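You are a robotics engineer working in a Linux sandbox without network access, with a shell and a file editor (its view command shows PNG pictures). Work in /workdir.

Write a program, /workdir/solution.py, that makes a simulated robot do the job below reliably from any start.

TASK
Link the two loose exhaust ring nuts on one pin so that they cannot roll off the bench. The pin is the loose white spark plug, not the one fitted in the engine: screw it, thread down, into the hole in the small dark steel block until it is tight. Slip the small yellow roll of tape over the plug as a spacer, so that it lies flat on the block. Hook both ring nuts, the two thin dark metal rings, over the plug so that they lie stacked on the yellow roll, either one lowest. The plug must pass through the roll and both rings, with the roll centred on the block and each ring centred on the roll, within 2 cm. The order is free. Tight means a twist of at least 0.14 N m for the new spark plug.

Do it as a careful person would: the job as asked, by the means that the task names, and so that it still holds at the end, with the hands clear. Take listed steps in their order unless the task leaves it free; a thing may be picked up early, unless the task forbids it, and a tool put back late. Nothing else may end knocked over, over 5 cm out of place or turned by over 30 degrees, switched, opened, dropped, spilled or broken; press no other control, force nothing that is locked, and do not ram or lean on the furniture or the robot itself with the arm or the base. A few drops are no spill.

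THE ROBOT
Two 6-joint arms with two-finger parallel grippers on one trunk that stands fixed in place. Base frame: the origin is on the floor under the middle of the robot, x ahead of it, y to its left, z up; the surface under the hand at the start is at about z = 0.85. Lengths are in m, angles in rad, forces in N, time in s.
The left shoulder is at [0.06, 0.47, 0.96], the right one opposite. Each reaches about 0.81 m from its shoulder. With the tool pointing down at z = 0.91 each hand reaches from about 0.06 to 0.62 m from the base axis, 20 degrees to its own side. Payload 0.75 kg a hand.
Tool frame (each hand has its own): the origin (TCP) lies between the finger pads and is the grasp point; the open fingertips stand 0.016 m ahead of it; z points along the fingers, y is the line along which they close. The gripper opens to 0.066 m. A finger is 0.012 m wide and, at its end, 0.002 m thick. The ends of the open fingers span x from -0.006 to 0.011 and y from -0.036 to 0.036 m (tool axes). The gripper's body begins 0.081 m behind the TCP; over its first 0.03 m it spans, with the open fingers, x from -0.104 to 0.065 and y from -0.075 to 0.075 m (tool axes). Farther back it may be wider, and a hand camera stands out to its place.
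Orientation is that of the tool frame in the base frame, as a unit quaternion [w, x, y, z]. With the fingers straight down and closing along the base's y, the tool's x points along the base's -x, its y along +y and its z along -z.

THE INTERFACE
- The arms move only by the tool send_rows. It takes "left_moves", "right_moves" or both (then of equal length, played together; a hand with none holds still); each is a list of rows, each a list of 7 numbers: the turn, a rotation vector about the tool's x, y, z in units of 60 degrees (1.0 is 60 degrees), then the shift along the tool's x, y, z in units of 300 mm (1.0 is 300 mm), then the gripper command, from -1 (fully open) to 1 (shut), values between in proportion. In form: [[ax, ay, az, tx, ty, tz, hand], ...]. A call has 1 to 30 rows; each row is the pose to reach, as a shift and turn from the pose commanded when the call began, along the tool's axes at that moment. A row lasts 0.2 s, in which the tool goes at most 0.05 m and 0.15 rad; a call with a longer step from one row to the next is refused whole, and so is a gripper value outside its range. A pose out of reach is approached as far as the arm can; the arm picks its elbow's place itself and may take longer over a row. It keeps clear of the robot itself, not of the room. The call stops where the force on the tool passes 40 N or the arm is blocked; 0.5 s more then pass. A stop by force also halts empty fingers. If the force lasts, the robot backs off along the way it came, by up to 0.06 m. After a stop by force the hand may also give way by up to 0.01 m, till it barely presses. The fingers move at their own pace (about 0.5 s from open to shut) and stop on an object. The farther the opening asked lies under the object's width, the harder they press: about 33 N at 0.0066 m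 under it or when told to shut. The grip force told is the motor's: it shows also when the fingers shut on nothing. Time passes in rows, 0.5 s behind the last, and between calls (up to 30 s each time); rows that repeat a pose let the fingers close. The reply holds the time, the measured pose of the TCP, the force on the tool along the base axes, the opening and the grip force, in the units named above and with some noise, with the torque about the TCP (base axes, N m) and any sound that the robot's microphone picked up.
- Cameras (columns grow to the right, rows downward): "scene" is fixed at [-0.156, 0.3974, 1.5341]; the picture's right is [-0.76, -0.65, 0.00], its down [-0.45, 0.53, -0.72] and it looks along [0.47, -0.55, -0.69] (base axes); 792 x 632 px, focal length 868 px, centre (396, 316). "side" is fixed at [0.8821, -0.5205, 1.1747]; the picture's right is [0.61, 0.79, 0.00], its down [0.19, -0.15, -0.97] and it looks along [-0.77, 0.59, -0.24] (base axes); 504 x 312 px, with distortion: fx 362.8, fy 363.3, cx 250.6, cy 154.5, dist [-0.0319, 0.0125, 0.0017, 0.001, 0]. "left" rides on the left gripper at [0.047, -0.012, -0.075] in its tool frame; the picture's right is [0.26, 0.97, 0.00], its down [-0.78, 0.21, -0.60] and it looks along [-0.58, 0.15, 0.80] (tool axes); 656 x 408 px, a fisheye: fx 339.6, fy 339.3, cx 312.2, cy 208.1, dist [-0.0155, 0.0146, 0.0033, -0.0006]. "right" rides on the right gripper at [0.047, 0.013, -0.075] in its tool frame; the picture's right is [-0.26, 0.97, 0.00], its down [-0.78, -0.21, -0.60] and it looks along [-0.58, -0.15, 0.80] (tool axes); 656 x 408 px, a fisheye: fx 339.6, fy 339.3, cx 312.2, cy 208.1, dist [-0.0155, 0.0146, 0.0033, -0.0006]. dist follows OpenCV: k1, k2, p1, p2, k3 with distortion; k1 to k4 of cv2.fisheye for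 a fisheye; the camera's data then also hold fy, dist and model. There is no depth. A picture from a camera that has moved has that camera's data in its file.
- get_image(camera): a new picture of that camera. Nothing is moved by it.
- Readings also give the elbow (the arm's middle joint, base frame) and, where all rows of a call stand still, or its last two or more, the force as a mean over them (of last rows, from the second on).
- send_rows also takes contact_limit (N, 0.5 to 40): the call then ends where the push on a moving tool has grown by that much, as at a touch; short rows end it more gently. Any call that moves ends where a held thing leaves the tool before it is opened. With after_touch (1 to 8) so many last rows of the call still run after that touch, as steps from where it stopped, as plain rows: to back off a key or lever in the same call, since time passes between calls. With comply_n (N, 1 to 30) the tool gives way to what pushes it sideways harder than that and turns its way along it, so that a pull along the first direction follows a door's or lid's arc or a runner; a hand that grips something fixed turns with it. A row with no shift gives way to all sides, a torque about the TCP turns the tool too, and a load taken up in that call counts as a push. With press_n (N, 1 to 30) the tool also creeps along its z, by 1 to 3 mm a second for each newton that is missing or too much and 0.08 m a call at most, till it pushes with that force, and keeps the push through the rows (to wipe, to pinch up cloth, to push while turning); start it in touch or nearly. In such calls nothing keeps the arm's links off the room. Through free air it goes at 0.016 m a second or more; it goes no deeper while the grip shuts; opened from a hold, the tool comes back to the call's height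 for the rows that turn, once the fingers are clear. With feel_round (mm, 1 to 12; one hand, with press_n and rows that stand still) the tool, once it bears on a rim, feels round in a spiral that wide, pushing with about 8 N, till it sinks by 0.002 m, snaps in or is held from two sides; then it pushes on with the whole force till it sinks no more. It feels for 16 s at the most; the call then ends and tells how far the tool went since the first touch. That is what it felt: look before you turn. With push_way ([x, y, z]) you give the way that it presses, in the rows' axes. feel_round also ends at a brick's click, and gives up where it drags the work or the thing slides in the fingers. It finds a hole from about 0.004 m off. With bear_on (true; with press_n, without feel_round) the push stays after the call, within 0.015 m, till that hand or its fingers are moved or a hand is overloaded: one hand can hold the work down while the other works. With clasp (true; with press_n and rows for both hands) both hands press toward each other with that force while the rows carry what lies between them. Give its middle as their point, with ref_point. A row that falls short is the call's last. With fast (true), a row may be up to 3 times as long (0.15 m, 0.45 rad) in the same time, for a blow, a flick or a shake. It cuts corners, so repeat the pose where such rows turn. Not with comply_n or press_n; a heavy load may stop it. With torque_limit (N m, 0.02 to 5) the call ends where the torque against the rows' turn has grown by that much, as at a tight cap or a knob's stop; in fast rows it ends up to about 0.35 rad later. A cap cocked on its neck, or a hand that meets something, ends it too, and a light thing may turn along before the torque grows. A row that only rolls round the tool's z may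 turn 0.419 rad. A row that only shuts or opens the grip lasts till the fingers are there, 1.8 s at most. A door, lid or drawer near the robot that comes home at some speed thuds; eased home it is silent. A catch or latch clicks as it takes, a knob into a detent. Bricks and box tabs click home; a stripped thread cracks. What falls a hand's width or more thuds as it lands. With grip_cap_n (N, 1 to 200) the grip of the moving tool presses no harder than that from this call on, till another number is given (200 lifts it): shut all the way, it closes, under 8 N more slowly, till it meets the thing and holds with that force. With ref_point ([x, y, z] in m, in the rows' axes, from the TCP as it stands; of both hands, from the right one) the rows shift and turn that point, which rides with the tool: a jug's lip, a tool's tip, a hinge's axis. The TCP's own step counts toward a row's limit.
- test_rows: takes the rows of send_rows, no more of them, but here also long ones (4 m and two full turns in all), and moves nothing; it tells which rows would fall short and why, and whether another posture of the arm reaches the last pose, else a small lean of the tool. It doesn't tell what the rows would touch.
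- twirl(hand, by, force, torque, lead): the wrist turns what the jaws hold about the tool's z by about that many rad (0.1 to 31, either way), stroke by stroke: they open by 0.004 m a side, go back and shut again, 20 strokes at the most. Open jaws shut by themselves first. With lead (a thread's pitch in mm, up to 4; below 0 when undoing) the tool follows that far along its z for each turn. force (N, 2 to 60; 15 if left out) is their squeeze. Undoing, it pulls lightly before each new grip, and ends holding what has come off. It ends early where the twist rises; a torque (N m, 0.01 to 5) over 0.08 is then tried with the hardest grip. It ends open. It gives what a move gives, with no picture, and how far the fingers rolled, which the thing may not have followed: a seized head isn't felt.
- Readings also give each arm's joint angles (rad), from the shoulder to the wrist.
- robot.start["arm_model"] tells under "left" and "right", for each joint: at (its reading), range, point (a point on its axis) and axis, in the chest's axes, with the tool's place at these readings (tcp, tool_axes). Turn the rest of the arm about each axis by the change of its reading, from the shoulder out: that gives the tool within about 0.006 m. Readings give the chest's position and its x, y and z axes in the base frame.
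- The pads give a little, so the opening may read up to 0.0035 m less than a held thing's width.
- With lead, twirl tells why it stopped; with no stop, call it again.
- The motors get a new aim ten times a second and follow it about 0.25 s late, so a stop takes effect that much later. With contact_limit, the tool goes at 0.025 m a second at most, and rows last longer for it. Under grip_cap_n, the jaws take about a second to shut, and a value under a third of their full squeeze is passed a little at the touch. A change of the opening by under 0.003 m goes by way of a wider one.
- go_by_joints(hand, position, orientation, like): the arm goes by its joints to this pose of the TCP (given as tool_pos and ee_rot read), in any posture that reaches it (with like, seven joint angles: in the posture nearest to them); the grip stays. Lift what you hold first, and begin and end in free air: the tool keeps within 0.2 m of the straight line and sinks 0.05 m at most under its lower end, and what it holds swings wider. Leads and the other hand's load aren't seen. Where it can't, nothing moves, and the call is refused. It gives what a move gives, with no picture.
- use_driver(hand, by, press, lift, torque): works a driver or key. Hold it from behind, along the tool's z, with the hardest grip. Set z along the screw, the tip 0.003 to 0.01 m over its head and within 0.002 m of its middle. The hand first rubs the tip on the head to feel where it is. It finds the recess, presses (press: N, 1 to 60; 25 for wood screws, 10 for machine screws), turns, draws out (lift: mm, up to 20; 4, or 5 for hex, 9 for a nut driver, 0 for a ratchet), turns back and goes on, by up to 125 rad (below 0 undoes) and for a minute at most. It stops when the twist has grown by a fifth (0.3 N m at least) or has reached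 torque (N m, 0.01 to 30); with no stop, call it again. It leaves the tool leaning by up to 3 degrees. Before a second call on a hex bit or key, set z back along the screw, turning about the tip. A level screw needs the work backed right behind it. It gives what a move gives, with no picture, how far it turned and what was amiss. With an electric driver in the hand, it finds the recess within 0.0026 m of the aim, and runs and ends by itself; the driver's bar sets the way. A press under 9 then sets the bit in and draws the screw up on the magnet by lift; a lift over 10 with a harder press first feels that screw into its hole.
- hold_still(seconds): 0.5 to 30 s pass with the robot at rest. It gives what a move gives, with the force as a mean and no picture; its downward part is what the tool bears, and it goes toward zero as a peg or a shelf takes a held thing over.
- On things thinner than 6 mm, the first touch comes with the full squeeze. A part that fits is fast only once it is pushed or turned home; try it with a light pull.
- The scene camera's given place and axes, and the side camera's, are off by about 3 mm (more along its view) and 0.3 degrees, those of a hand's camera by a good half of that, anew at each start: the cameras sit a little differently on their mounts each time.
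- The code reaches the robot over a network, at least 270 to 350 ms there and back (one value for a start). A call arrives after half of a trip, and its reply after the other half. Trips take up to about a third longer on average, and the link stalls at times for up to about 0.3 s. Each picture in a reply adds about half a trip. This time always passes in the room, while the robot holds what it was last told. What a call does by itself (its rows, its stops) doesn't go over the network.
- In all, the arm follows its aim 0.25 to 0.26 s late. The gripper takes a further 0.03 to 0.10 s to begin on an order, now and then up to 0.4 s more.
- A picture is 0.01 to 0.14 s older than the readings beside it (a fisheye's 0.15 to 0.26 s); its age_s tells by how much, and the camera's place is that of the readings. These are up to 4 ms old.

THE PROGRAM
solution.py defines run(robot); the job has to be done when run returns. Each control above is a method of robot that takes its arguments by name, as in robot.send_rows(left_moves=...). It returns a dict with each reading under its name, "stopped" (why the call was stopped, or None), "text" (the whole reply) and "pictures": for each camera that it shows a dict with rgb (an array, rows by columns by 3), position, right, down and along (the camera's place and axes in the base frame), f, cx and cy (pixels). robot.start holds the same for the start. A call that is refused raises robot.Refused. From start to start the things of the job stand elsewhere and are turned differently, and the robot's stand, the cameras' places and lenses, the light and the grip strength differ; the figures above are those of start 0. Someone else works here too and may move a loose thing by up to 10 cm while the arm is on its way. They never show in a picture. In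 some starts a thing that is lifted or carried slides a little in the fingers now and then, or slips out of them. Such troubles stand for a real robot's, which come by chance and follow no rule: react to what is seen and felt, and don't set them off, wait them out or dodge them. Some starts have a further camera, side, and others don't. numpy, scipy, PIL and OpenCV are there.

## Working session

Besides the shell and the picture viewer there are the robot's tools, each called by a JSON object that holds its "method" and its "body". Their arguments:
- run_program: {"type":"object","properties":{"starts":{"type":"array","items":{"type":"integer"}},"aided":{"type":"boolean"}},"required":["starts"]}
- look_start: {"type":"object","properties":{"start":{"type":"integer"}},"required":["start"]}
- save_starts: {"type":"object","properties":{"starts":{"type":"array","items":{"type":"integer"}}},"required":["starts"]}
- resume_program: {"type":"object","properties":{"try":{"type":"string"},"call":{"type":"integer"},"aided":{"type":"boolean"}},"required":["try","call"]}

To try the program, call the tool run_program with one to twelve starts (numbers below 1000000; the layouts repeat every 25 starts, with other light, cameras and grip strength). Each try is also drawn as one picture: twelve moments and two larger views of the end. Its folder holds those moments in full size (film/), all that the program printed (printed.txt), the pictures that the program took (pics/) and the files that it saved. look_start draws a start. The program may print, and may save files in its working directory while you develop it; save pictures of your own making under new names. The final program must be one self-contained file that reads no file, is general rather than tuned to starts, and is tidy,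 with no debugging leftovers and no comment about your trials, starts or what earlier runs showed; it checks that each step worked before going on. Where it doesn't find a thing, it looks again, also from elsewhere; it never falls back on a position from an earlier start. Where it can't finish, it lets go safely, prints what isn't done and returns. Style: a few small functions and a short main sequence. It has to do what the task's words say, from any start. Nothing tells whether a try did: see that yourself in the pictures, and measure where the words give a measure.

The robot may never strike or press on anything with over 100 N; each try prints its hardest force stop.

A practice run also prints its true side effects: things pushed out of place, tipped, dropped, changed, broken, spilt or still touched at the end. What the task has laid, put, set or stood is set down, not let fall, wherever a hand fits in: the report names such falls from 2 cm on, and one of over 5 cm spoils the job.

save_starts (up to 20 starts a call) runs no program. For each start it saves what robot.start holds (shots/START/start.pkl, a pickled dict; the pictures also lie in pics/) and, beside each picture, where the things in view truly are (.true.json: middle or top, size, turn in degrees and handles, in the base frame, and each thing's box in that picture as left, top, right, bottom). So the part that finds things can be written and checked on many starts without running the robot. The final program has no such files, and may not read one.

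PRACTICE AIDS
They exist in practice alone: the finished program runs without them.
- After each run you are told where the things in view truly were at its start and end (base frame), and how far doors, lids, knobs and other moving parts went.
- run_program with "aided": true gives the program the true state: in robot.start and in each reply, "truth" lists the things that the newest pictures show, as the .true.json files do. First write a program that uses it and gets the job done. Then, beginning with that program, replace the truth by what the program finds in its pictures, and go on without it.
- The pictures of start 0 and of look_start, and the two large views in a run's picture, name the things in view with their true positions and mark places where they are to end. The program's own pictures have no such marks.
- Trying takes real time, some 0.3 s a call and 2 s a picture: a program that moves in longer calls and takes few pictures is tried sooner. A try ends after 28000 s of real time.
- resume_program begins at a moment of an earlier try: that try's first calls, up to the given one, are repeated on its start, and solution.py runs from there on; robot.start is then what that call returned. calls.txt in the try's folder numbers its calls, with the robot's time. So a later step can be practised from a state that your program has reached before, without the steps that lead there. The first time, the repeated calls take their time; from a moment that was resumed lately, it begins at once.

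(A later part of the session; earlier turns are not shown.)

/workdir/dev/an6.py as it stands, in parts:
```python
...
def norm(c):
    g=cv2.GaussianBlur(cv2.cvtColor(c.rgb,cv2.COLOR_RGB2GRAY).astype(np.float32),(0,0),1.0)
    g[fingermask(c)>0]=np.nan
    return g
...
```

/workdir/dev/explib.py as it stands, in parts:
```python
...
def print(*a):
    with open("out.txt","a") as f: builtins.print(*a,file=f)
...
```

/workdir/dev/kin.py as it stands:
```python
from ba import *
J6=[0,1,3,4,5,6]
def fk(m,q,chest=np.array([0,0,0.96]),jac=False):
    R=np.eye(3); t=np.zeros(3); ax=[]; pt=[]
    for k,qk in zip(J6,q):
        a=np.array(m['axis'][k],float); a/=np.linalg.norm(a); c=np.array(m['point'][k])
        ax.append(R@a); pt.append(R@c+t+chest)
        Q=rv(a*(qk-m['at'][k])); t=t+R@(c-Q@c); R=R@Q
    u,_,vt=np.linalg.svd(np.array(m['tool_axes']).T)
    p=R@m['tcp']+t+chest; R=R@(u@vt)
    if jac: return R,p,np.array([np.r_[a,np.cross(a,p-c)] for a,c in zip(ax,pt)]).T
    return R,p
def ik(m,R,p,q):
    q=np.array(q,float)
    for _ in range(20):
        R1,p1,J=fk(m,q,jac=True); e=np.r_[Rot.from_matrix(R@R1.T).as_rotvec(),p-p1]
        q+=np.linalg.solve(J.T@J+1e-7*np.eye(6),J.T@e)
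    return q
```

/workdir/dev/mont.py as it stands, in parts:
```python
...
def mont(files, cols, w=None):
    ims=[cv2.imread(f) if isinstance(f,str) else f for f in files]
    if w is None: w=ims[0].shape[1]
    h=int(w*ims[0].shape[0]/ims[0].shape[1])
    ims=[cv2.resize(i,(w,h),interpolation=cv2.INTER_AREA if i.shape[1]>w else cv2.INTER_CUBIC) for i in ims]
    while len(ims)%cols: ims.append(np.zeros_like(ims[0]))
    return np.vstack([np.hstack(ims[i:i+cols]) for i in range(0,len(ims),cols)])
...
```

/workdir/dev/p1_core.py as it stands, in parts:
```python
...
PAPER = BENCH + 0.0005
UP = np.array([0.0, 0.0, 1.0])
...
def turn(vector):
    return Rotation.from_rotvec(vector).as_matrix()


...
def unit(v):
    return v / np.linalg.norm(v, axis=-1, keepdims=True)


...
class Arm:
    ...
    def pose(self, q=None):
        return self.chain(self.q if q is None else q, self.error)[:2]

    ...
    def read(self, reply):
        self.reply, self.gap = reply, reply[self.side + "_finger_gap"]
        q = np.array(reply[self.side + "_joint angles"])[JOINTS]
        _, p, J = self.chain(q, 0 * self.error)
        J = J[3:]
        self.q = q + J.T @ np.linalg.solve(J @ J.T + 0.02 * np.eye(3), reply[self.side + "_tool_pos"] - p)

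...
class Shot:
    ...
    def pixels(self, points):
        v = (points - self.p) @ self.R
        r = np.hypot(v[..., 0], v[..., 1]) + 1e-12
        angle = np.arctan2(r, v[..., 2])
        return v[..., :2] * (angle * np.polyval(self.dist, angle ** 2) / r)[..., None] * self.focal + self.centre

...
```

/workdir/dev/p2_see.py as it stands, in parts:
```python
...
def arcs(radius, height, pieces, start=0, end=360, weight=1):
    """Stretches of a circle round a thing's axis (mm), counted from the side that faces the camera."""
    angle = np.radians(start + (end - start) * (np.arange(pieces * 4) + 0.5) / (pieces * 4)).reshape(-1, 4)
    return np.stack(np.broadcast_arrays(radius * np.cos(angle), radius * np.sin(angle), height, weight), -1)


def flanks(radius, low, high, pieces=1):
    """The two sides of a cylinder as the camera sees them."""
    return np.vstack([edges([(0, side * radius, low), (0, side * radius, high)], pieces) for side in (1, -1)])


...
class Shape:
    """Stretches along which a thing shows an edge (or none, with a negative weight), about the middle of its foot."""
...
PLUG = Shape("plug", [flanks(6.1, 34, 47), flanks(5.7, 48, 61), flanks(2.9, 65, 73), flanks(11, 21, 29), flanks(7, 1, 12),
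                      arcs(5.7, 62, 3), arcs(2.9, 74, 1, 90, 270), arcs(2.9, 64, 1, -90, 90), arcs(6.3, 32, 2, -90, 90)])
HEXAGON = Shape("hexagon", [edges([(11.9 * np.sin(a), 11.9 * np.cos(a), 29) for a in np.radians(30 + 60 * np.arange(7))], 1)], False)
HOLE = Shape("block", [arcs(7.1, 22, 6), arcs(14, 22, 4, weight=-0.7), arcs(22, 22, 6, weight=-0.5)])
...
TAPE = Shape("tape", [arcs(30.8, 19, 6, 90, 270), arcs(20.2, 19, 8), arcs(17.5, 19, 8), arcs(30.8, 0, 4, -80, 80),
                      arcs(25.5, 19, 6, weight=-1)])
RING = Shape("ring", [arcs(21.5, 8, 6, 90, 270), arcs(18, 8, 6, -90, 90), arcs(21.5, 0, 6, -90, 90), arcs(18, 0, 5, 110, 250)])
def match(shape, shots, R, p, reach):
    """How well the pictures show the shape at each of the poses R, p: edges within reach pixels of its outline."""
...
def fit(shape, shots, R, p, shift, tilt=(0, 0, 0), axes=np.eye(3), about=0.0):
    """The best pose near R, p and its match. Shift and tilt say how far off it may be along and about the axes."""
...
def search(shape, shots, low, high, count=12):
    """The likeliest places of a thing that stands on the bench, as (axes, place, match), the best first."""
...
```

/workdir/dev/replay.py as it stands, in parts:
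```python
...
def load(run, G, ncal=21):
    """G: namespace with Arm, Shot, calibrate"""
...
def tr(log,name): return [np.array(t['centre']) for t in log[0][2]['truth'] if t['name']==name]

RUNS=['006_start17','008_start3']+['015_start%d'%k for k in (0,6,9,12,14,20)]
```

```bash
cd /workdir/dev; cat p2_see.py; cat ecommon.py; cat devwrap.py; cat replay.py; cat an14.py; cat e5.py
```

```text
# ---------------------------------------------------------------- finding things

def arcs(radius, height, pieces, start=0, end=360, weight=1):
    """Stretches of a circle round a thing's axis (mm), counted from the side that faces the camera."""
    angle = np.radians(start + (end - start) * (np.arange(pieces * 4) + 0.5) / (pieces * 4)).reshape(-1, 4)
    return np.stack(np.broadcast_arrays(radius * np.cos(angle), radius * np.sin(angle), height, weight), -1)


def flanks(radius, low, high, pieces=1):
    """The two sides of a cylinder as the camera sees them."""
    return np.vstack([edges([(0, side * radius, low), (0, side * radius, high)], pieces) for side in (1, -1)])


def edges(corners, pieces):
    along = (np.arange(pieces * 4) + 0.5)[:, None] / (pieces * 4)
    lines = [a + along * (b - a) for a, b in zip(np.array(corners), np.array(corners[1:]))]
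    return np.pad(np.reshape(lines, (-1, 4, 3)), ((0, 0), (0, 0), (0, 1)), constant_values=1)


class Shape:
    """Stretches along which a thing shows an edge (or none, with a negative weight), about the middle of its foot."""

    def __init__(self, name, parts, round=True):
        stretches = np.vstack(parts)
        self.name, self.round = name, round
        self.points, self.weight = stretches[..., :3] * 1e-3, stretches[:, 0, 3]


PLUG = Shape("plug", [flanks(6.1, 34, 47), flanks(5.7, 48, 61), flanks(2.9, 65, 73), flanks(11, 21, 29), flanks(7, 1, 12),
                      arcs(5.7, 62, 3), arcs(2.9, 74, 1, 90, 270), arcs(2.9, 64, 1, -90, 90), arcs(6.3, 32, 2, -90, 90)])
HEXAGON = Shape("hexagon", [edges([(11.9 * np.sin(a), 11.9 * np.cos(a), 29) for a in np.radians(30 + 60 * np.arange(7))], 1)], False)
HOLE = Shape("block", [arcs(7.1, 22, 6), arcs(14, 22, 4, weight=-0.7), arcs(22, 22, 6, weight=-0.5)])
BLOCK = Shape("block", [arcs(7.1, 22, 8), edges([(40, 30, 22), (-40, 30, 22), (-40, -30, 22), (40, -30, 22), (40, 30, 22)], 3)], False)
TAPE = Shape("tape", [arcs(30.8, 19, 6, 90, 270), arcs(20.2, 19, 8), arcs(17.5, 19, 8), arcs(30.8, 0, 4, -80, 80),
                      arcs(25.5, 19, 6, weight=-1)])
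RING = Shape("ring", [arcs(21.5, 8, 6, 90, 270), arcs(18, 8, 6, -90, 90), arcs(21.5, 0, 6, -90, 90), arcs(18, 0, 5, 110, 250)])


def match(shape, shots, R, p, reach):
    """How well the pictures show the shape at each of the poses R, p: edges within reach pixels of its outline."""
    total, seen = 0, 0
    for shot in shots:
        axes = np.broadcast_to(R, p.shape + (3,))
        if shape.round:
            across = unit(np.cross(axes[..., 2], shot.p - p))
            axes = np.stack([np.cross(across, axes[..., 2]), across, axes[..., 2]], -1)
        points = (shape.points.reshape(-1, 3) @ axes.swapaxes(1, 2) + p[:, None]).astype(np.float32)
        uv = shot.pixels(points).reshape(len(p), -1, 4, 2)
        normal = unit(np.gradient(uv, axis=2) + 1e-6)[..., ::-1] * [reach, -reach]
        step = np.linalg.norm((pick(shot.tone, uv + normal) - pick(shot.tone, uv - normal)).mean(2), axis=-1)
        total = total + np.nan_to_num(step / (step + 0.4)) @ shape.weight
        seen = seen + np.isfinite(step) @ shape.weight.clip(0)
    return total / (seen + 0.3 * shape.weight.clip(0).sum())


def fit(shape, shots, R, p, shift, tilt=(0, 0, 0), axes=np.eye(3), about=0.0):
    """The best pose near R, p and its match. Shift and tilt say how far off it may be along and about the axes."""
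    random, mean, spread = np.random.default_rng(0), np.zeros(6), np.r_[shift, tilt]
    for reach in (3, 2.5, 2, 1.5, 1.2, 1, 1):
        x = mean + spread * random.standard_normal((400, 6))
        x[0] = mean
        Rs = turn(x[:, 3:] @ axes.T) @ R
        ps = p + x[:, :3] @ axes.T + about * (R[:, 2] - Rs[..., 2])
        scores = match(shape, shots, Rs, ps, reach)
        best = np.argsort(-scores)[:16]
        mean, spread = x[best[0]], 0.3 * spread + 0.7 * x[best].std(0)
    return Rs[best[0]], ps[best[0]], scores[best[0]]


def search(shape, shots, low, high, count=12):
    """The likeliest places of a thing that stands on the bench, as (axes, place, match), the best first."""
    grid = bench_grid(low, high, 0.0025, PAPER)
    scores = np.array([match(shape, shots, np.eye(3), row, 2.5) for row in grid])
    peaks = np.flatnonzero(scores == cv2.dilate(scores, np.ones((9, 9))))
    peaks = peaks[np.argsort(-scores.flat[peaks])[:count]]
    found = [fit(shape, shots, np.eye(3), p, (0.0015, 0.0015, 0)) for p in grid.reshape(-1, 3)[peaks]]
    return sorted(found, key=lambda f: -f[2])
import os, pickle
def find(o,name): return [np.array(t['centre']) for t in o['truth'] if t['name']==name]
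SURVEY={'right':[(0.24,-0.34,1.10,0,0),(0.29,-0.29,1.10,0,0),(0.24,-0.23,1.10,0,0),(0.29,-0.17,1.09,0,0),(0.24,-0.11,1.09,0,0),(0.27,-0.05,1.07,0,0),
                 (0.31,-0.12,1.03,45,25),(0.31,-0.22,1.03,100,0),(0.31,-0.22,1.03,40,-15),(0.31,-0.22,1.03,-55,0),(0.28,-0.24,1.02,0,30)],
        'left':[(0.24,0.27,1.12,0,0),(0.28,0.21,1.11,0,0),(0.24,0.15,1.10,0,0),(0.28,0.09,1.08,0,0),(0.24,0.03,1.07,0,0),
                 (0.30,0.04,1.03,-45,25),(0.29,0.10,1.05,-100,0),(0.29,0.10,1.06,-40,-10),(0.26,0.10,1.07,45,0),(0.26,0.12,1.03,0,30)]}
PARK={'right':(0.2,-0.4,1.12),'left':(0.16,0.36,1.16)}
def rep(a,R,p,tag=''):
    R1,p1=a.pose(); say(tag,'t',a.reply['t'],'miss',np.round((p1-p)*1e3,1),np.round(np.degrees(turn_vector(R1@R.T)),1),'gap',a.gap,'F',a.reply[a.side+'_wrist_force'],a.reply['stopped'])
def survey(robot):
    L,A=Arm(robot,'left'),Arm(robot,'right'); shots=[]
    f='/workdir/dev/cal_%.5f_%.1f.pkl'%(robot.start['pictures']['right']['position'][0],robot.start['pictures']['right']['f'])
    if os.path.exists(f):
        L.error,A.error=pickle.load(open(f,'rb')); L.move(attitude(0,0),PARK['left'],0.045); return L,A,shots
    A.move(attitude(0,0),PARK['right'])
    for a in (L,A):
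        for x,y,z,h,l in SURVEY[a.side]:
            a.move(attitude(h,l),(x,y,z)); shots.append(a.look())
        if a is L: a.move(attitude(0,0),PARK[a.side])
    t=_time.time(); say(calibrate([L,A],shots),_time.time()-t)
    try: pickle.dump((L.error,A.error),open(f,'wb'))
    except Exception as e: say(e); pickle.dump((L.error,A.error),open(os.path.basename(f),'wb'))
    return L,A,shots
def tell(a,o):
    a.read(o); t=o['text']; say('TEXT:',' | '.join(l for l in t.split('\n') if not l.startswith(('left_','right_j','right_el','chest','right_ee','right_tool'))))
    R,p=a.pose(); say('   pose',np.round(p,4),np.round(R[:,2],3),'q6',a.q[5])
def things(robot,cam='side'):
    o=robot.get_image(camera=cam if cam in robot.start['pictures'] else 'scene')
    say('   truth',[(t['name'],t['centre'],t.get('yaw'),t.get('size')) for t in o['truth'] if t['name'] in('new spark plug','spark plug stand')])
def resumed(robot,run):
    st=pickle.load(open(f'/workdir/runs/{run}/log.pkl','rb'))[0][2]; now=robot.start; robot.start=st
    L,A=Arm(robot,'left'),Arm(robot,'right')
    L.error,A.error=pickle.load(open('/workdir/dev/cal_%.5f_%.1f.pkl'%(st['pictures']['right']['position'][0],st['pictures']['right']['f']),'rb'))
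    o=robot.hold_still(seconds=0.5)
    for a in (L,A): a.read(o); a.command=a.q.copy()
    return L,A
def tq(a): return np.array(a.reply[a.side+'_wrist_torque'])[2]
def sound(a): return [l for l in a.reply['text'].split('\n') if 'sound' in l or 'heard' in l]
def tau(a):
    R,p,J=a.chain(a.q,0*a.error); return J.T@np.r_[a.reply[a.side+'_wrist_torque'],a.reply[a.side+'_wrist_force']]
def yaws(robot,cam='side'):
    o=robot.get_image(camera=cam if cam in robot.start['pictures'] else 'scene')
    return [(t['name'][:3],t['centre'],t.get('yaw')) for t in o['truth'] if t['name'] in('new spark plug','spark plug stand')]

# ---- practice-only recorder
import pickle as _pk, builtins as _b, traceback as _tb, time as _time
def say(*a):
    with open("out.txt","a") as f: _b.print(*a,file=f)
class _Rec:
    def __init__(s,r): s._r=r; s.start=r.start; s.Refused=r.Refused; s.log=[('start',{},r.start)]
    def __getattr__(s,n):
        def f(**k):
            o=getattr(s._r,n)(**k); s.log.append((n,k,o)); return o
        return f
_run=run
def run(robot):
    np.set_printoptions(suppress=True,linewidth=200)
    r=_Rec(robot); t=_time.time()
    try: _run(r)
    except Exception: say(_tb.format_exc()); raise
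    finally:
        say('real time',_time.time()-t); _pk.dump(r.log,open('log.pkl','wb'))
import pickle, numpy as np, sys, os
np.set_printoptions(suppress=True,linewidth=200,precision=4)
def load(run, G, ncal=21):
    """G: namespace with Arm, Shot, calibrate"""
    log=pickle.load(open(f'/workdir/runs/{run}/log.pkl','rb'))
    class R: start=log[0][2]
    arms={s:G['Arm'](R,s) for s in('left','right')}
    shots=[]
    st=log[0][2]; f='/workdir/dev/cal_%.5f_%.1f.pkl'%(st['pictures']['right']['position'][0],st['pictures']['right']['f'])
    if os.path.exists(f): arms['left'].error,arms['right'].error=pickle.load(open(f,'rb')); ncal=0
    for n,k,o in log[1:]:
        if n=='get_image':
            if k['camera'] in arms:
                s=G['Shot'](arms[k['camera']],o['pictures'][k['camera']]); s.truth=o.get('truth'); shots.append(s)
        elif 'left_tool_pos' in o:
            for a in arms.values(): a.read(o)
    f=f'/workdir/runs/{run}/cal.pkl'
    if not ncal: pass
    elif os.path.exists(f):
        for s,e in pickle.load(open(f,'rb')).items(): arms[s].error=e
    else:
        print(G['calibrate'](list(arms.values()),shots[:ncal]))
        pickle.dump({s:a.error for s,a in arms.items()},open(f,'wb'))
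    for s in shots: s.place()
    return log,arms,shots
def tr(log,name): return [np.array(t['centre']) for t in log[0][2]['truth'] if t['name']==name]

RUNS=['006_start17','008_start3']+['015_start%d'%k for k in (0,6,9,12,14,20)]
exec(open('p1_core.py').read()); exec(open('p2_see.py').read())
from replay import *
import time,warnings; warnings.simplefilter('ignore')
for run in sys.argv[1:] or RUNS:
    log,arms,shots=load(run,globals())
    for a in arms.values(): a.error=0*a.error
    for s in shots: s.place()
    t=time.time(); print(run,calibrate(list(arms.values()),shots[:21]),round(time.time()-t,1))
    st=log[0][2]; pickle.dump((arms['left'].error,arms['right'].error),open('/workdir/dev/cal_%.5f_%.1f.pkl'%(st['pictures']['right']['position'][0],st['pictures']['right']['f']),'wb'))
    for s in shots: s.place()
    for a in arms.values(): print('   ',np.round(np.degrees(a.error[:6]),2),np.round(a.error[6:9]*1e3,1),np.round(np.degrees(a.error[9:15]),2),np.round(a.error[15:]*1e3,1))
    r=''
    for n,sh in (('new spark plug',PLUG),('spark plug stand',HOLE),('insulating tape',TAPE),('exhaust ring nut',RING)):
        for c in tr(log,n):
            c=np.r_[c[:2],PAPER]; R,p,sc=fit(sh,shots[:21],np.eye(3),c,(0.002,0.002,0.001)); r+=f' {sh.name} {np.round((p-c)*1e3,1)} {sc:.2f}'
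    print('   ',r)
def run(robot):
    L,A,shots=survey(robot)
    plug,block,tape=(find(robot.start,n)[0] for n in('new spark plug','spark plug stand','insulating tape'))
    def visit(a,c,lean,d,h=None):
        v=c-a.shoulder; dist=np.hypot(*v[:2]); h=np.degrees(np.arctan2(v[1],v[0])) if h is None else h
        while dist-(0.2+d)*np.sin(np.radians(lean))>np.sqrt(0.59**2-(c[2]+(0.2+d)*np.cos(np.radians(lean))-0.96)**2): lean+=5
        R=attitude(h,lean); a.move(R,c-d*R[:,2]); a.look(); say(c,h,lean)
    visit(A,plug,0,0.075); visit(A,plug,25,0.08)
    visit(A,tape+[0,0,0.005],25,0.13); visit(A,tape,25,0.08)
    visit(A,block+[0,0,0.011],0,0.09); visit(A,block+[0,0,0.011],25,0.07)
    A.move(attitude(0,0),PARK['right'])
    L.move(attitude(-20,30),(0.24,0.1,1.05))
    for r in sorted(find(robot.start,'exhaust ring nut'),key=lambda r:r[1]):
        visit(L,r,35,0.12,-10); visit(L,r,35,0.07,-10);visit(L,r,35,0.12,-10)
```

View /workdir/start0/pics/000_scene.png

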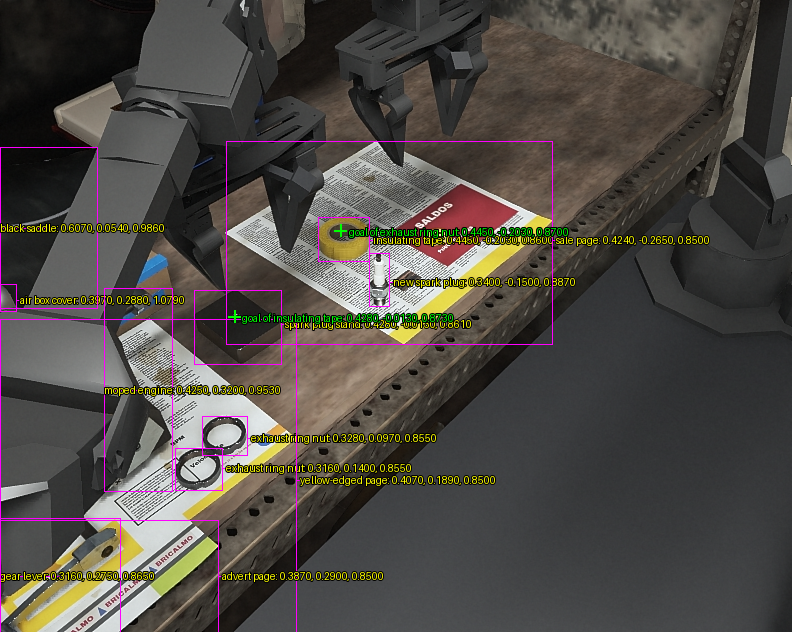

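```bash
cd /workdir; ls; ls runs; ls shots | head -50; cat dev/an6.py; cat dev/mont.py; cat dev/truth.py
```

```text
dev
pics
runs
shots
solution.py
start0
003_start3
004_start28
004_start3
005_start11
005_start17
006_start17
007_start3
008_start3
009_start3
010_start3
011_start3
012_start3
013_start3
014_start3
015_start0
015_start12
015_start14
015_start20
015_start6
015_start9
0
1
10
11
12
13
14
15
16
17
18
19
2
20
21
22
23
24
25
26
27
28
29
3
30
31
32
33
34
35
36
37
38
39
4
5
6
7
8
9
from kin import *
import time
D=pickle.load(open('true_005_start11.pkl','rb'))
log=pickle.load(open('../runs/005_start11/log.pkl','rb'))
pics=[b['o']['pictures'][b['arm']] for b in log if b['arm'] in b['o'].get('pictures',{})]
cams=[]
for p,d in zip(pics,D):
    c=Cam(p); c.R,c.p=d[2],d[3]; c.arm=d[0]; cams.append(c)
def fingermask(c):
    m=np.zeros(c.rgb.shape[:2],np.uint8)
    P=[np.array([[0,255],[200,152],[216,185],[178,408],[0,408]]),np.array([[405,98],[656,110],[656,408],[505,408],[405,135]])]
    if c.arm=='left': P=[np.c_[624-p[:,0],p[:,1]]+0 for p in P]; P[0][[0,4],0]=656; P[1][[1,2],0]=0
    cv2.fillPoly(m,P,1); return cv2.dilate(m,np.ones((15,15)))
def norm(c):
    g=cv2.GaussianBlur(cv2.cvtColor(c.rgb,cv2.COLOR_RGB2GRAY).astype(np.float32),(0,0),1.0)
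    g[fingermask(c)>0]=np.nan
    return g
def sweep(ref,others):
    u,v=np.meshgrid(np.arange(0,656,2.),np.arange(0,408,2.)); rays=ref.ray(np.stack([u,v],-1)).astype(np.float32)
    a=norm(ref)[::2,::2]; G=[norm(o) for o in others]; box=lambda x:cv2.blur(np.nan_to_num(x),(7,7))
    ma=box(a); va=box(a*a)-ma*ma
    ds=1/np.linspace(1/0.12,1/0.6,70); S=[]
    for d in ds:
        P=ref.p+rays*d; sc=[]
        for o,g in zip(others,G):
            uv=o.project(P).astype(np.float32); b=cv2.remap(g,uv[...,0],uv[...,1],cv2.INTER_LINEAR,borderValue=np.nan)
            mb=box(b); n=(box(a*b)-ma*mb)/np.sqrt((va+4)*(box(b*b)-mb*mb+4))
            sc.append(np.where(box(np.isnan(a+b).astype(np.float32))>0.01,0,n))
        S.append(np.sort(sc,0)[-2:].mean(0))
    S=np.array(S); k=S.argmax(0); best=S.max(0)
    S2=np.where(abs(np.arange(70)[:,None,None]-k)<=3,-1,S).max(0)
    ok=(best>0.75)&(best-S2>0.15)
    return (ref.p+rays*ds[k][...,None])[ok]
t=time.time()
P=np.vstack([sweep(cams[21],[cams[22],cams[27],cams[26],cams[29]]),sweep(cams[27],[cams[22],cams[21],cams[28],cams[29]]),sweep(cams[0],[cams[1],cams[2],cams[16],cams[14]]),sweep(cams[17],[cams[16],cams[18],cams[19],cams[20]])])
print(time.time()-t,len(P))
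P=P-[0.34,-0.15,0]
H=np.zeros((400,350),np.float32)
i=((0.55-P[:,1])/0.002).astype(int); j=((P[:,0]+0.15)/0.002).astype(int); ok=(i>=0)&(i<400)&(j>=0)&(j<350)
np.maximum.at(H,(i[ok],j[ok]),P[ok,2])
im=cv2.applyColorMap(np.clip((H-0.84)/0.28*255,0,255).astype(np.uint8),cv2.COLORMAP_JET); im[H==0]=0
im=cv2.resize(im,None,fx=2.5,fy=2.5,interpolation=cv2.INTER_NEAREST)
for x in np.arange(-0.1,0.5,0.1): cv2.line(im,(int((x+.15)*1250),0),(int((x+.15)*1250),1000),(90,90,90)); cv2.putText(im,'%.1f'%x,(int((x+.15)*1250),15),0,0.5,(255,255,255))
for y in np.arange(-0.2,0.55,0.1): cv2.line(im,(0,int((.55-y)*1250)),(900,int((.55-y)*1250)),(90,90,90)); cv2.putText(im,'%.1f'%y,(0,int((.55-y)*1250)),0,0.5,(255,255,255))
cv2.imwrite('m1.png',im)
import cv2, numpy as np, sys
def mont(files, cols, w=None):
    ims=[cv2.imread(f) if isinstance(f,str) else f for f in files]
    if w is None: w=ims[0].shape[1]
    h=int(w*ims[0].shape[0]/ims[0].shape[1])
    ims=[cv2.resize(i,(w,h),interpolation=cv2.INTER_AREA if i.shape[1]>w else cv2.INTER_CUBIC) for i in ims]
    while len(ims)%cols: ims.append(np.zeros_like(ims[0]))
    return np.vstack([np.hstack(ims[i:i+cols]) for i in range(0,len(ims),cols)])
if __name__=='__main__':
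    cv2.imwrite(sys.argv[1],mont(sys.argv[4:],int(sys.argv[2]),int(sys.argv[3])))
import pickle, json, glob, numpy as np
def truth(s):
    T={}
    for f in glob.glob(f'/workdir/shots/{s}/pics/*.true.json'):
        for t in json.load(open(f))['things']:
            T[(t['name'],tuple(t.get('centre',())))]=t
    out={}
    for (n,c),t in sorted(T.items()): out.setdefault(n,[]).append(t)
    return out
def start(s): return pickle.load(open(f'/workdir/shots/{s}/start.pkl','rb'))
if __name__=='__main__':
    for s in range(25):
        T=truth(s); r=f'{s:2d} '
        for n in ('new spark plug','spark plug stand','insulating tape','exhaust ring nut'):
            for t in T[n]:
                c=np.array(t['centre'][:2])
                r+=f" {n.split()[-1]} L{np.linalg.norm(c-[.06,.47]):.3f} R{np.linalg.norm(c-[.06,-.47]):.3f} |"
        p=np.array(T['new spark plug'][0]['centre'])
        print(r, np.round(np.array(T['moped engine'][0]['centre'])-p,3), np.round(np.array(T['insulating tape'][0]['centre'])-p,3)[:2], np.round(np.array(T['spark plug stand'][0]['centre'])-p,3)[:2])
    names={}
    for s in range(40):
        T=truth(s); p=np.array(T['new spark plug'][0]['centre']); p[2]=0
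        for n,ts in T.items():
            for t in ts:
                if n not in names: names[n]=(np.round(np.array(t['centre'])-p,3),t.get('size'),t.get('yaw'),t.get('foot_top_z'))
    for n,v in names.items(): print(n,v)
```

```bash
cd /workdir/dev; cat > an15.py <<'EOF'
exec(open('p1_core.py').read()); exec(open('p2_see.py').read())
from replay import *
import time,warnings; warnings.simplefilter('ignore')
for run in sys.argv[1:] or RUNS:
    log,arms,shots=load(run,globals())
    print(run)
    for n,sh in (('new spark plug',PLUG),('spark plug stand',HOLE),('insulating tape',TAPE),('exhaust ring nut',RING)):
        t=time.time(); F=search(sh,shots[:21],(0.2,-0.42),(0.72,0.36),6); T=tr(log,n)
        print('  ',sh.name,round(time.time()-t,1),' '.join('%.2f%s'%(s,'*' if min(np.linalg.norm(p[:2]-c[:2]) for c in T)<0.012 else '(%.2f,%.2f)'%tuple(p[:2])) for R,p,s in F))
EOF
timeout 550 python3 an15.py 015_start0
```

```text
015_start0
   plug 16.0 0.41* 0.34(0.36,0.25) 0.32(0.40,0.33) 0.30(0.33,0.25) 0.30(0.31,0.24) 0.29(0.54,-0.01)
   block 14.5 0.50* 0.30(0.30,0.34) 0.25(0.35,0.25) 0.25(0.52,0.02) 0.22(0.35,-0.15) 0.21(0.35,0.21)
   tape 29.6 0.43* 0.27(0.32,0.10) 0.26(0.34,0.27) 0.25(0.32,0.14) 0.24(0.58,0.08) 0.24(0.58,0.04)
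   ring 21.2 0.62* 0.61* 0.37(0.36,-0.29) 0.35(0.35,0.28) 0.34(0.32,0.25) 0.32(0.55,0.13)
```

```bash
cd /workdir/dev; cat > an16.py <<'EOF'
exec(open('p1_core.py').read()); exec(open('p2_see.py').read())
from replay import *
from mont import mont
import time,warnings; warnings.simplefilter('ignore')
def draw(shape,shot,R,p,size=110,zoom=3):
    axes=R
    if shape.round:
        across=unit(np.cross(R[:,2],shot.p-p)); axes=np.stack([np.cross(across,R[:,2]),across,R[:,2]],-1)
    uv=shot.pixels(shape.points@axes.T+p); c=uv.reshape(-1,2).mean(0)
    M=np.array([[zoom,0,zoom*(size/2-c[0])],[0,zoom,zoom*(size/2-c[1])]],float)
    im=cv2.warpAffine((255*(shot.rgb[...,::-1]/255)**0.7).astype(np.uint8),M,(size*zoom,size*zoom),flags=cv2.INTER_CUBIC)
    for st,w in zip(uv,shape.weight):
        if w>0:
            for u in st: cv2.circle(im,tuple(int(v) for v in (M@np.r_[u,1])*16),12,(0,0,255),-1,cv2.LINE_AA,4)
    return im
if __name__=='__main__':
  ims=[]
  for run in RUNS[2:]:
    log,arms,shots=load(run,globals())
    T=[t for t in log[0][2]['truth'] if t['name']=='new spark plug'][0]
    c=np.r_[T['centre'][:2],PAPER]; R,p0,sc=fit(PLUG,shots[:21],np.eye(3),c,(0.003,0.003,0.000))
    r=f"{run} yaw {T.get('yaw')} {np.round((p0-c)*1e3,1)}"
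    for s in shots[21:23]:
        R,p,sc=fit(PLUG,[s],np.eye(3),p0,(0.002,0.002,0)); r+=f' | {np.round((p-p0)*1e3,1)} {sc:.2f}'
        a=np.arange(0,60,3); S=match(HEXAGON,[s],turn(np.outer(np.radians(a),UP)),np.tile(p,(len(a),1)),1.5); r+=f' hex {a[S.argmax()]} {S.max():.2f} {S.min():.2f}'
        ims.append(draw(PLUG,s,R,p))
    print(r)
  cv2.imwrite('m1.png',mont(ims,4))
EOF
timeout 550 python3 an16.py
```

```text
015_start0 yaw -90.0 [0.9 0.8 0. ] | [0.6 0.3 0. ] 0.32 hex 45 0.40 0.29 | [-0.3  0.4  0. ] 0.35 hex 24 0.36 0.27
015_start6 yaw -90.0 [-6.1 -3.1  0. ] | [1.2 0.7 0. ] 0.34 hex 12 0.38 0.29 | [0.2 0.5 0. ] 0.34 hex 3 0.44 0.39
015_start9 yaw -90.0 [-3.3  1.1  0. ] | [0.2 0.5 0. ] 0.39 hex 24 0.39 0.26 | [-0.1  0.2  0. ] 0.38 hex 45 0.44 0.35
015_start12 yaw -90.0 [1.9 3.9 0. ] | [1.  0.2 0. ] 0.35 hex 0 0.39 0.28 | [ 0.5 -0.1  0. ] 0.34 hex 24 0.39 0.32
015_start14 yaw -90.0 [6.1 6.3 0. ] | [1.1 0.7 0. ] 0.36 hex 27 0.37 0.31 | [ 0.7 -0.   0. ] 0.34 hex 18 0.41 0.35
015_start20 yaw -90.0 [-2.9 -2.3  0. ] | [0.6 0.6 0. ] 0.36 hex 48 0.42 0.32 | [-0.1  0.   0. ] 0.36 hex 24 0.46 0.32
```

View /workdir/dev/m1.png

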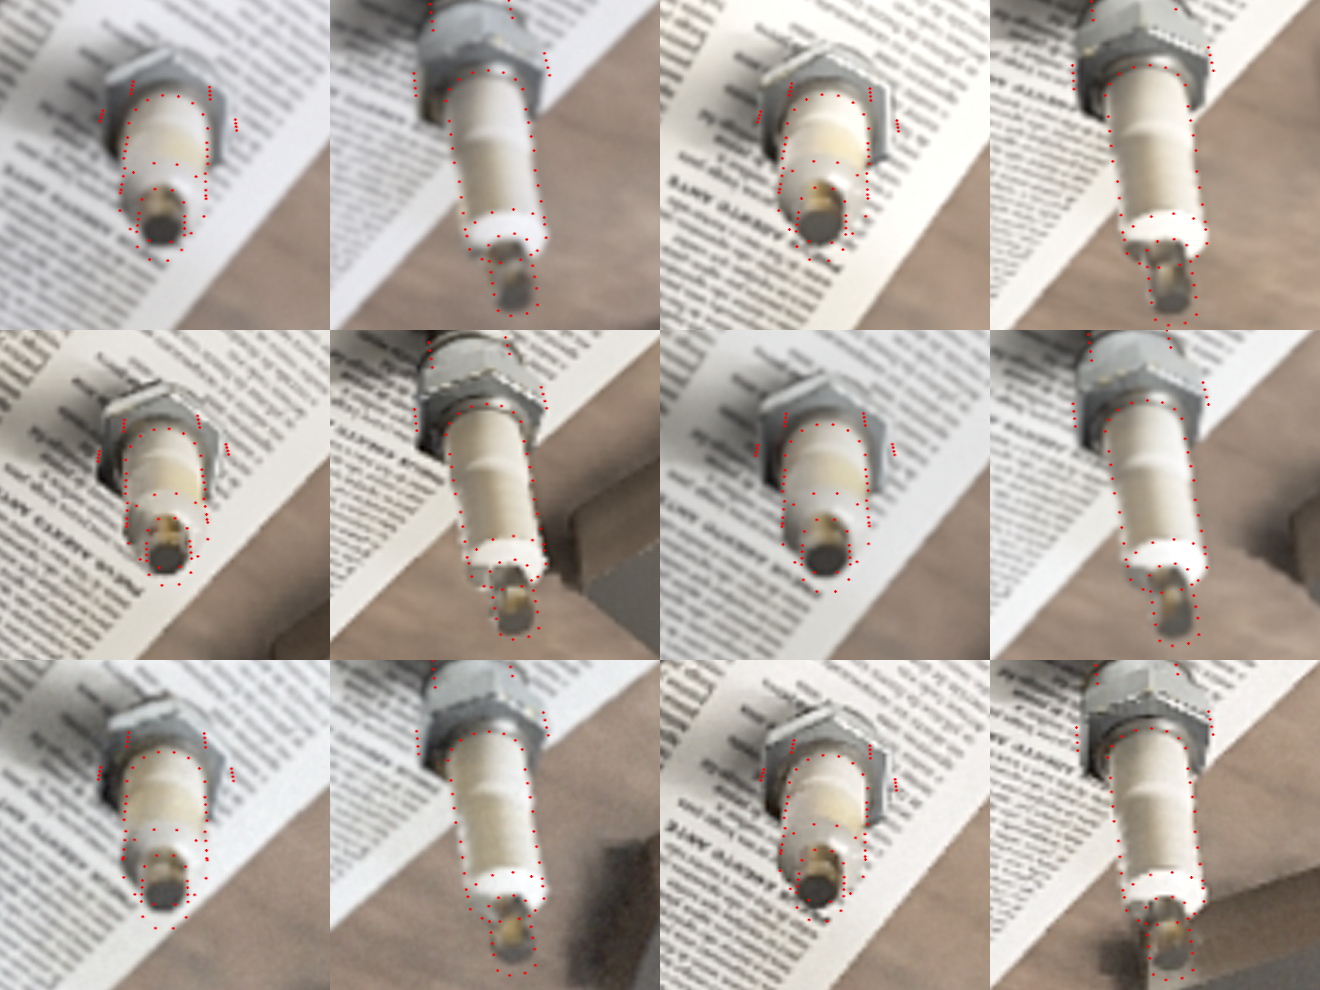

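```bash
cd /workdir/dev; cat > an17.py <<'EOF'
exec(open('p1_core.py').read()); exec(open('p2_see.py').read())
from replay import *
from mont import mont
import time,warnings; warnings.simplefilter('ignore')
log=pickle.load(open('../runs/009_start3/log.pkl','rb'))
print([ (i,n,k.get('camera')) for i,(n,k,o) in enumerate(log) if n=='get_image'])
for r in ('007_start3','008_start3','010_start3','011_start3'):
    log=pickle.load(open(f'../runs/{r}/log.pkl','rb'))
    print(r,[ (i,k.get('camera')) for i,(n,k,o) in enumerate(log) if n=='get_image'][-12:])
EOF
python3 an17.py; cat e2.py e3.py e4.py; ls ../runs/008_start3 ../runs/008_start3/pics | tail -30
```

```text
[(2, 'get_image', 'side'), (4, 'get_image', 'side'), (7, 'get_image', 'side'), (16, 'get_image', 'side'), (25, 'get_image', 'side'), (34, 'get_image', 'side'), (43, 'get_image', 'side'), (52, 'get_image', 'side'), (61, 'get_image', 'side'), (62, 'get_image', 'right'), (64, 'get_image', 'side'), (66, 'get_image', 'side'), (68, 'get_image', 'side'), (70, 'get_image', 'side'), (72, 'get_image', 'side'), (74, 'get_image', 'side'), (76, 'get_image', 'side'), (78, 'get_image', 'side')]
007_start3 []
008_start3 [(42, 'right'), (44, 'right'), (47, 'right'), (52, 'right'), (54, 'right'), (56, 'right'), (62, 'right'), (63, 'side'), (65, 'right'), (66, 'side'), (68, 'side'), (69, 'right')]
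010_start3 [(2, 'side'), (6, 'side'), (8, 'side'), (10, 'side'), (12, 'side'), (14, 'side')]
011_start3 [(38, 'side'), (40, 'side'), (42, 'side'), (44, 'side'), (46, 'side'), (48, 'side'), (50, 'side'), (52, 'side'), (54, 'side'), (56, 'side'), (58, 'side'), (60, 'side')]
def run(robot):
    A=Arm(robot,'right'); L=Arm(robot,'left'); L.move(attitude(0,0),(0.16,0.36,1.16))
    data=[]
    amp=np.array([8,36,20,10,14,12])*1e-3
    for pose in ((30,0,(0.30,-0.22,0.96)),(45,0,(0.40,-0.05,0.96))):
        A.move(attitude(*pose[:2]),pose[2]); c0=A.command.copy()
        def go(c,rest=2):
            A.send([c]*(1+rest),{}); data.append((A.reply['t'],c.copy(),A.q.copy(),np.array(A.reply['right_wrist_force'])))
        def hold(s):
            A.read(robot.hold_still(seconds=s)); data.append((A.reply['t'],A.command.copy(),A.q.copy(),np.array(A.reply['right_wrist_force'])))
        for s in np.r_[np.arange(0,1.01,0.125)]: go(c0+s*amp)
        for s in (0.5,1,3): hold(s)
        for s in np.r_[np.arange(1,-1.01,-0.125)]: go(c0+s*amp)
        for s in (0.5,1,3): hold(s)
        for s in (1,1,1,-1,-1,-1,3,3,3,-3,-3,-3): go(c0+s*amp)
    _pk.dump(data,open('data.pkl','wb'))
def run(robot):
    L,A,shots=survey(robot)
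    plug,block,tape=(find(robot.start,n)[0] for n in('new spark plug','spark plug stand','insulating tape'))
    R=attitude(30,0); at=lambda c,z: np.array([c[0],c[1],z])
    def go(p,n=3,**k):
        for i in range(n): A.move(R,p,**k); rep(A,R,p,' '*i)
    go(at(plug,0.96),2,opening=0.045); A.look()
    go(at(plug,0.889),4,step=0.015); A.look()
    go(at(plug,0.889),1,opening=0,rest=6); A.look()
    held=A.pose()[1][2]-0.8505
    go(at(plug,0.94),1); A.look()
    go(at(block,0.94),1); 
    go(at(block,0.872+held+0.004),4); A.look(); things(robot)
    tell(A,robot.send_rows(right_moves=[[0,0,0,0,0,0,1]]*10,press_n=8,feel_round=5)); A.look(); things(robot)
    for k in range(4):
        tell(A,robot.twirl(hand='right',by=31,lead=1.25,torque=0.2)); things(robot)
        A.look()
        if A.reply['stopped']: break
def run(robot):
    L,A=resumed(robot,'008_start3')
    p=np.array([0.3265,-0.131,0.894]); h=90; R=attitude(h,0)
    A.grip(0.034)
    for k in range(3): A.move(R,p)
    def log(tag): say(tag,'t',A.reply['t'],'lag6 %.0f'%(1e3*(A.command-A.q)[5]),'tau6 %.3f'%tau(A)[5],A.gap,np.round(A.pose()[1],4),A.reply['right_wrist_force'],(A.reply['stopped'] or '')[:50],yaws(robot))
    e6=np.eye(6)[5]; q0=A.solve(R,p,A.q); S=np.radians(120)
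    def stroke(S,n,press,**k):
        A.plan([A.q]); A.plan([A.q],0.034)
        q=A.q.copy(); q1=q0.copy(); q1[5]=q[5]
        A.plan([q1]+[q1+e6*a for a in np.linspace(0,q0[5]-q[5],7)[1:]]+[q0])
        A.plan([q0],0); A.plan([q0]+[q0+e6*a for a in np.linspace(0,S,n+1)[1:]],press=press); return A.go(free=False,**k)
    for s in range(5):
        stroke(S,6,12); log(s)
    stroke(np.radians(75),5,22); log('75'); q=q0+e6*np.radians(75)
    for j in range(16):
        q=q+e6*np.radians(5); A.plan([q,q],press=22); A.go(free=False); log(('p',22))
    for j in range(4):
        q=q+e6*np.radians(5); A.plan([q,q],press=34); A.go(free=False); log(('p',34))
    say(A.reply['text'][-400:])
    for lim in (0.05,0.1,0.2):
        stroke(0,1,22); A.plan([q0+e6*a for a in np.linspace(0,1,11)[1:]],press=22); A.go(free=False,torque_limit=lim); log(('lim',lim,A.q[5]-q0[5]))
    A.grip(0.04); log('end')
045_right.json
045_right.png
047_right.json
047_right.png
050_right.json
050_right.png
053_right.json
053_right.png
055_right.json
055_right.png
059_right.json
059_right.png
065_right.json
065_right.png
068_right.json
068_right.png
070_right.json
070_right.png
077_right.json
077_right.png
078_side.json
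078_side.png
081_right.json
081_right.png
082_side.json
082_side.png
085_side.json
085_side.png
086_right.json
086_right.png
```

```bash
cd /workdir/dev; cat > an17.py <<'EOF'
exec(open('p1_core.py').read()); exec(open('p2_see.py').read())
from replay import *
from mont import mont
import time,warnings; warnings.simplefilter('ignore')
log,arms,shots=load('008_start3',globals())
print(len(shots))
cv2.imwrite('m1.png',mont([(255*(s.rgb[40:330,150:490,::-1]/255)**0.7).astype(np.uint8) for s in shots[22:28]],3,520))
for s in shots[21:]: print(s.arm.pose(s.q)[1])
EOF
python3 an17.py
```

```text
28
[ 0.3395 -0.2507  0.9594]
[ 0.3414 -0.25    0.8902]
[ 0.3398 -0.2507  0.8902]
[ 0.3376 -0.2498  0.9359]
[ 0.334  -0.1397  0.9151]
[ 0.3284 -0.1331  0.9087]
[ 0.327  -0.1332  0.9066]
```

View /workdir/dev/m1.png

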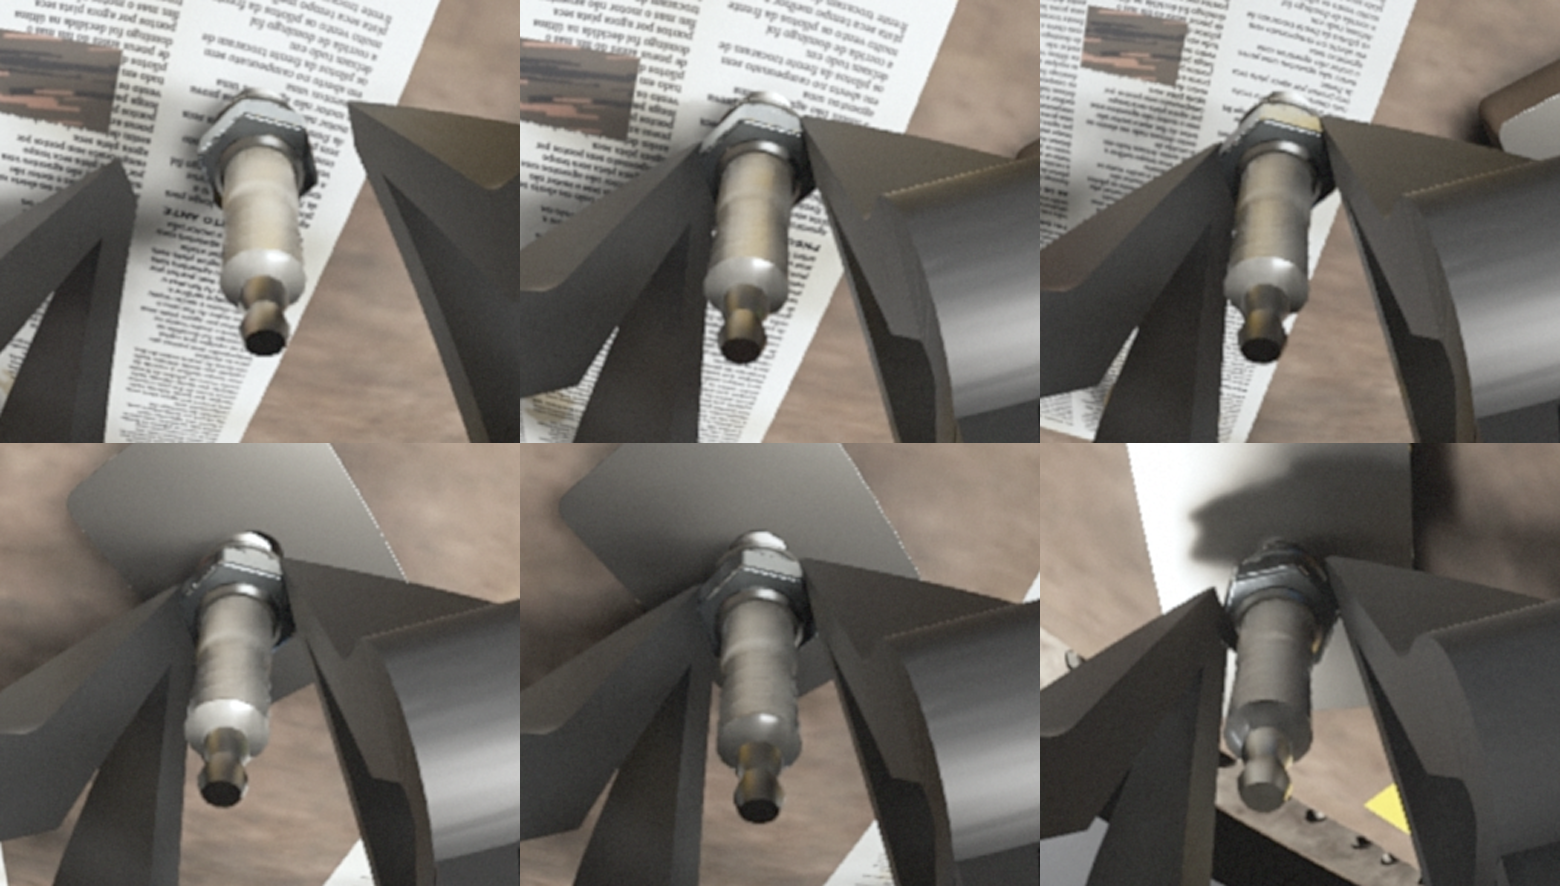

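```bash
cd /workdir/dev; cat > an18.py <<'EOF'
exec(open('p1_core.py').read()); exec(open('p2_see.py').read())
from replay import *
from mont import mont
import time,warnings; warnings.simplefilter('ignore')
V=[]
for run in RUNS[1:]:
    log,arms,shots=load(run,globals())
    c=np.r_[tr(log,'new spark plug')[0][:2],PAPER]
    R,p0,sc=fit(PLUG,shots[10:21],np.eye(3),c,(0.003,0.003,0.000))
    V.append([shots[21:23]+shots[14:21],p0])
pickle.dump([( [ (s.rgb,s.R,s.p,s.focal,s.centre,s.dist,s.tone) for s in sh],p) for sh,p in V],open('plugviews.pkl','wb'))
def build(x):
    return Shape('plug',[arcs(x[0],x[1],3), flanks(x[2],x[3]-1,x[3]+1), arcs(x[4],x[5],2,-90,90), arcs(x[6],x[7],2,90,270), flanks(x[8],49,59), flanks(x[9],35,45), arcs(x[10],x[11],2,-80,80),arcs(x[12],x[13],1,-70,70)])
x=np.array([2.3,73.5,3.1,70,5.6,61,5.6,61,5.7,6.1,6.2,32.5,2.4,63])
def score(x): 
    S=build(x); return np.mean([match(S,sh[:2],np.eye(3),p[None],1.2)[0]+0.5*match(S,sh[2:],np.eye(3),p[None],1.2)[0] for sh,p in V])
for it in range(4):
    for v in V: v[1]=fit(build(x),v[0],np.eye(3),v[1],(0.0006,0.0006,0))[1]
    for k in range(len(x)):
        d=np.linspace(-1,1,9)*(1.5 if k in(1,3,5,7,11,13) else 0.5); s=[score(x+np.eye(len(x))[k]*e) for e in d]; x[k]+=d[np.argmax(s)]
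    print(x,score(x))
from an16 import draw
cv2.imwrite('m1.png',mont([draw(build(x),V[0][0][1],np.eye(3),V[0][1],190,3)]+[draw(build(x),V[i][0][j],np.eye(3),V[i][1],114,5) for i,j in((0,0),(2,0),(2,1),(3,1),(6,1))],3,500))
EOF
python3 an18.py
```

```text
[ 2.175 72.75   2.6   71.5    5.6   61.375  6.1   61.75   5.7    6.35   6.2   32.875  2.025 63.375] 0.7452595916650793
[ 2.3   72.75   2.475 72.625  5.725 61.375  6.1   61.75   5.575  6.225  6.325 33.25   2.15  63.375] 0.7582985930755576
[ 2.3   72.75   2.225 73.     5.725 61.375  6.1   62.125  5.575  6.225  6.325 33.25   2.15  63.75 ] 0.759584732877885
[ 2.425 72.75   2.225 73.     5.725 61.75   5.975 62.125  5.575  6.225  6.325 33.625  2.15  63.75 ] 0.762721149447408
```

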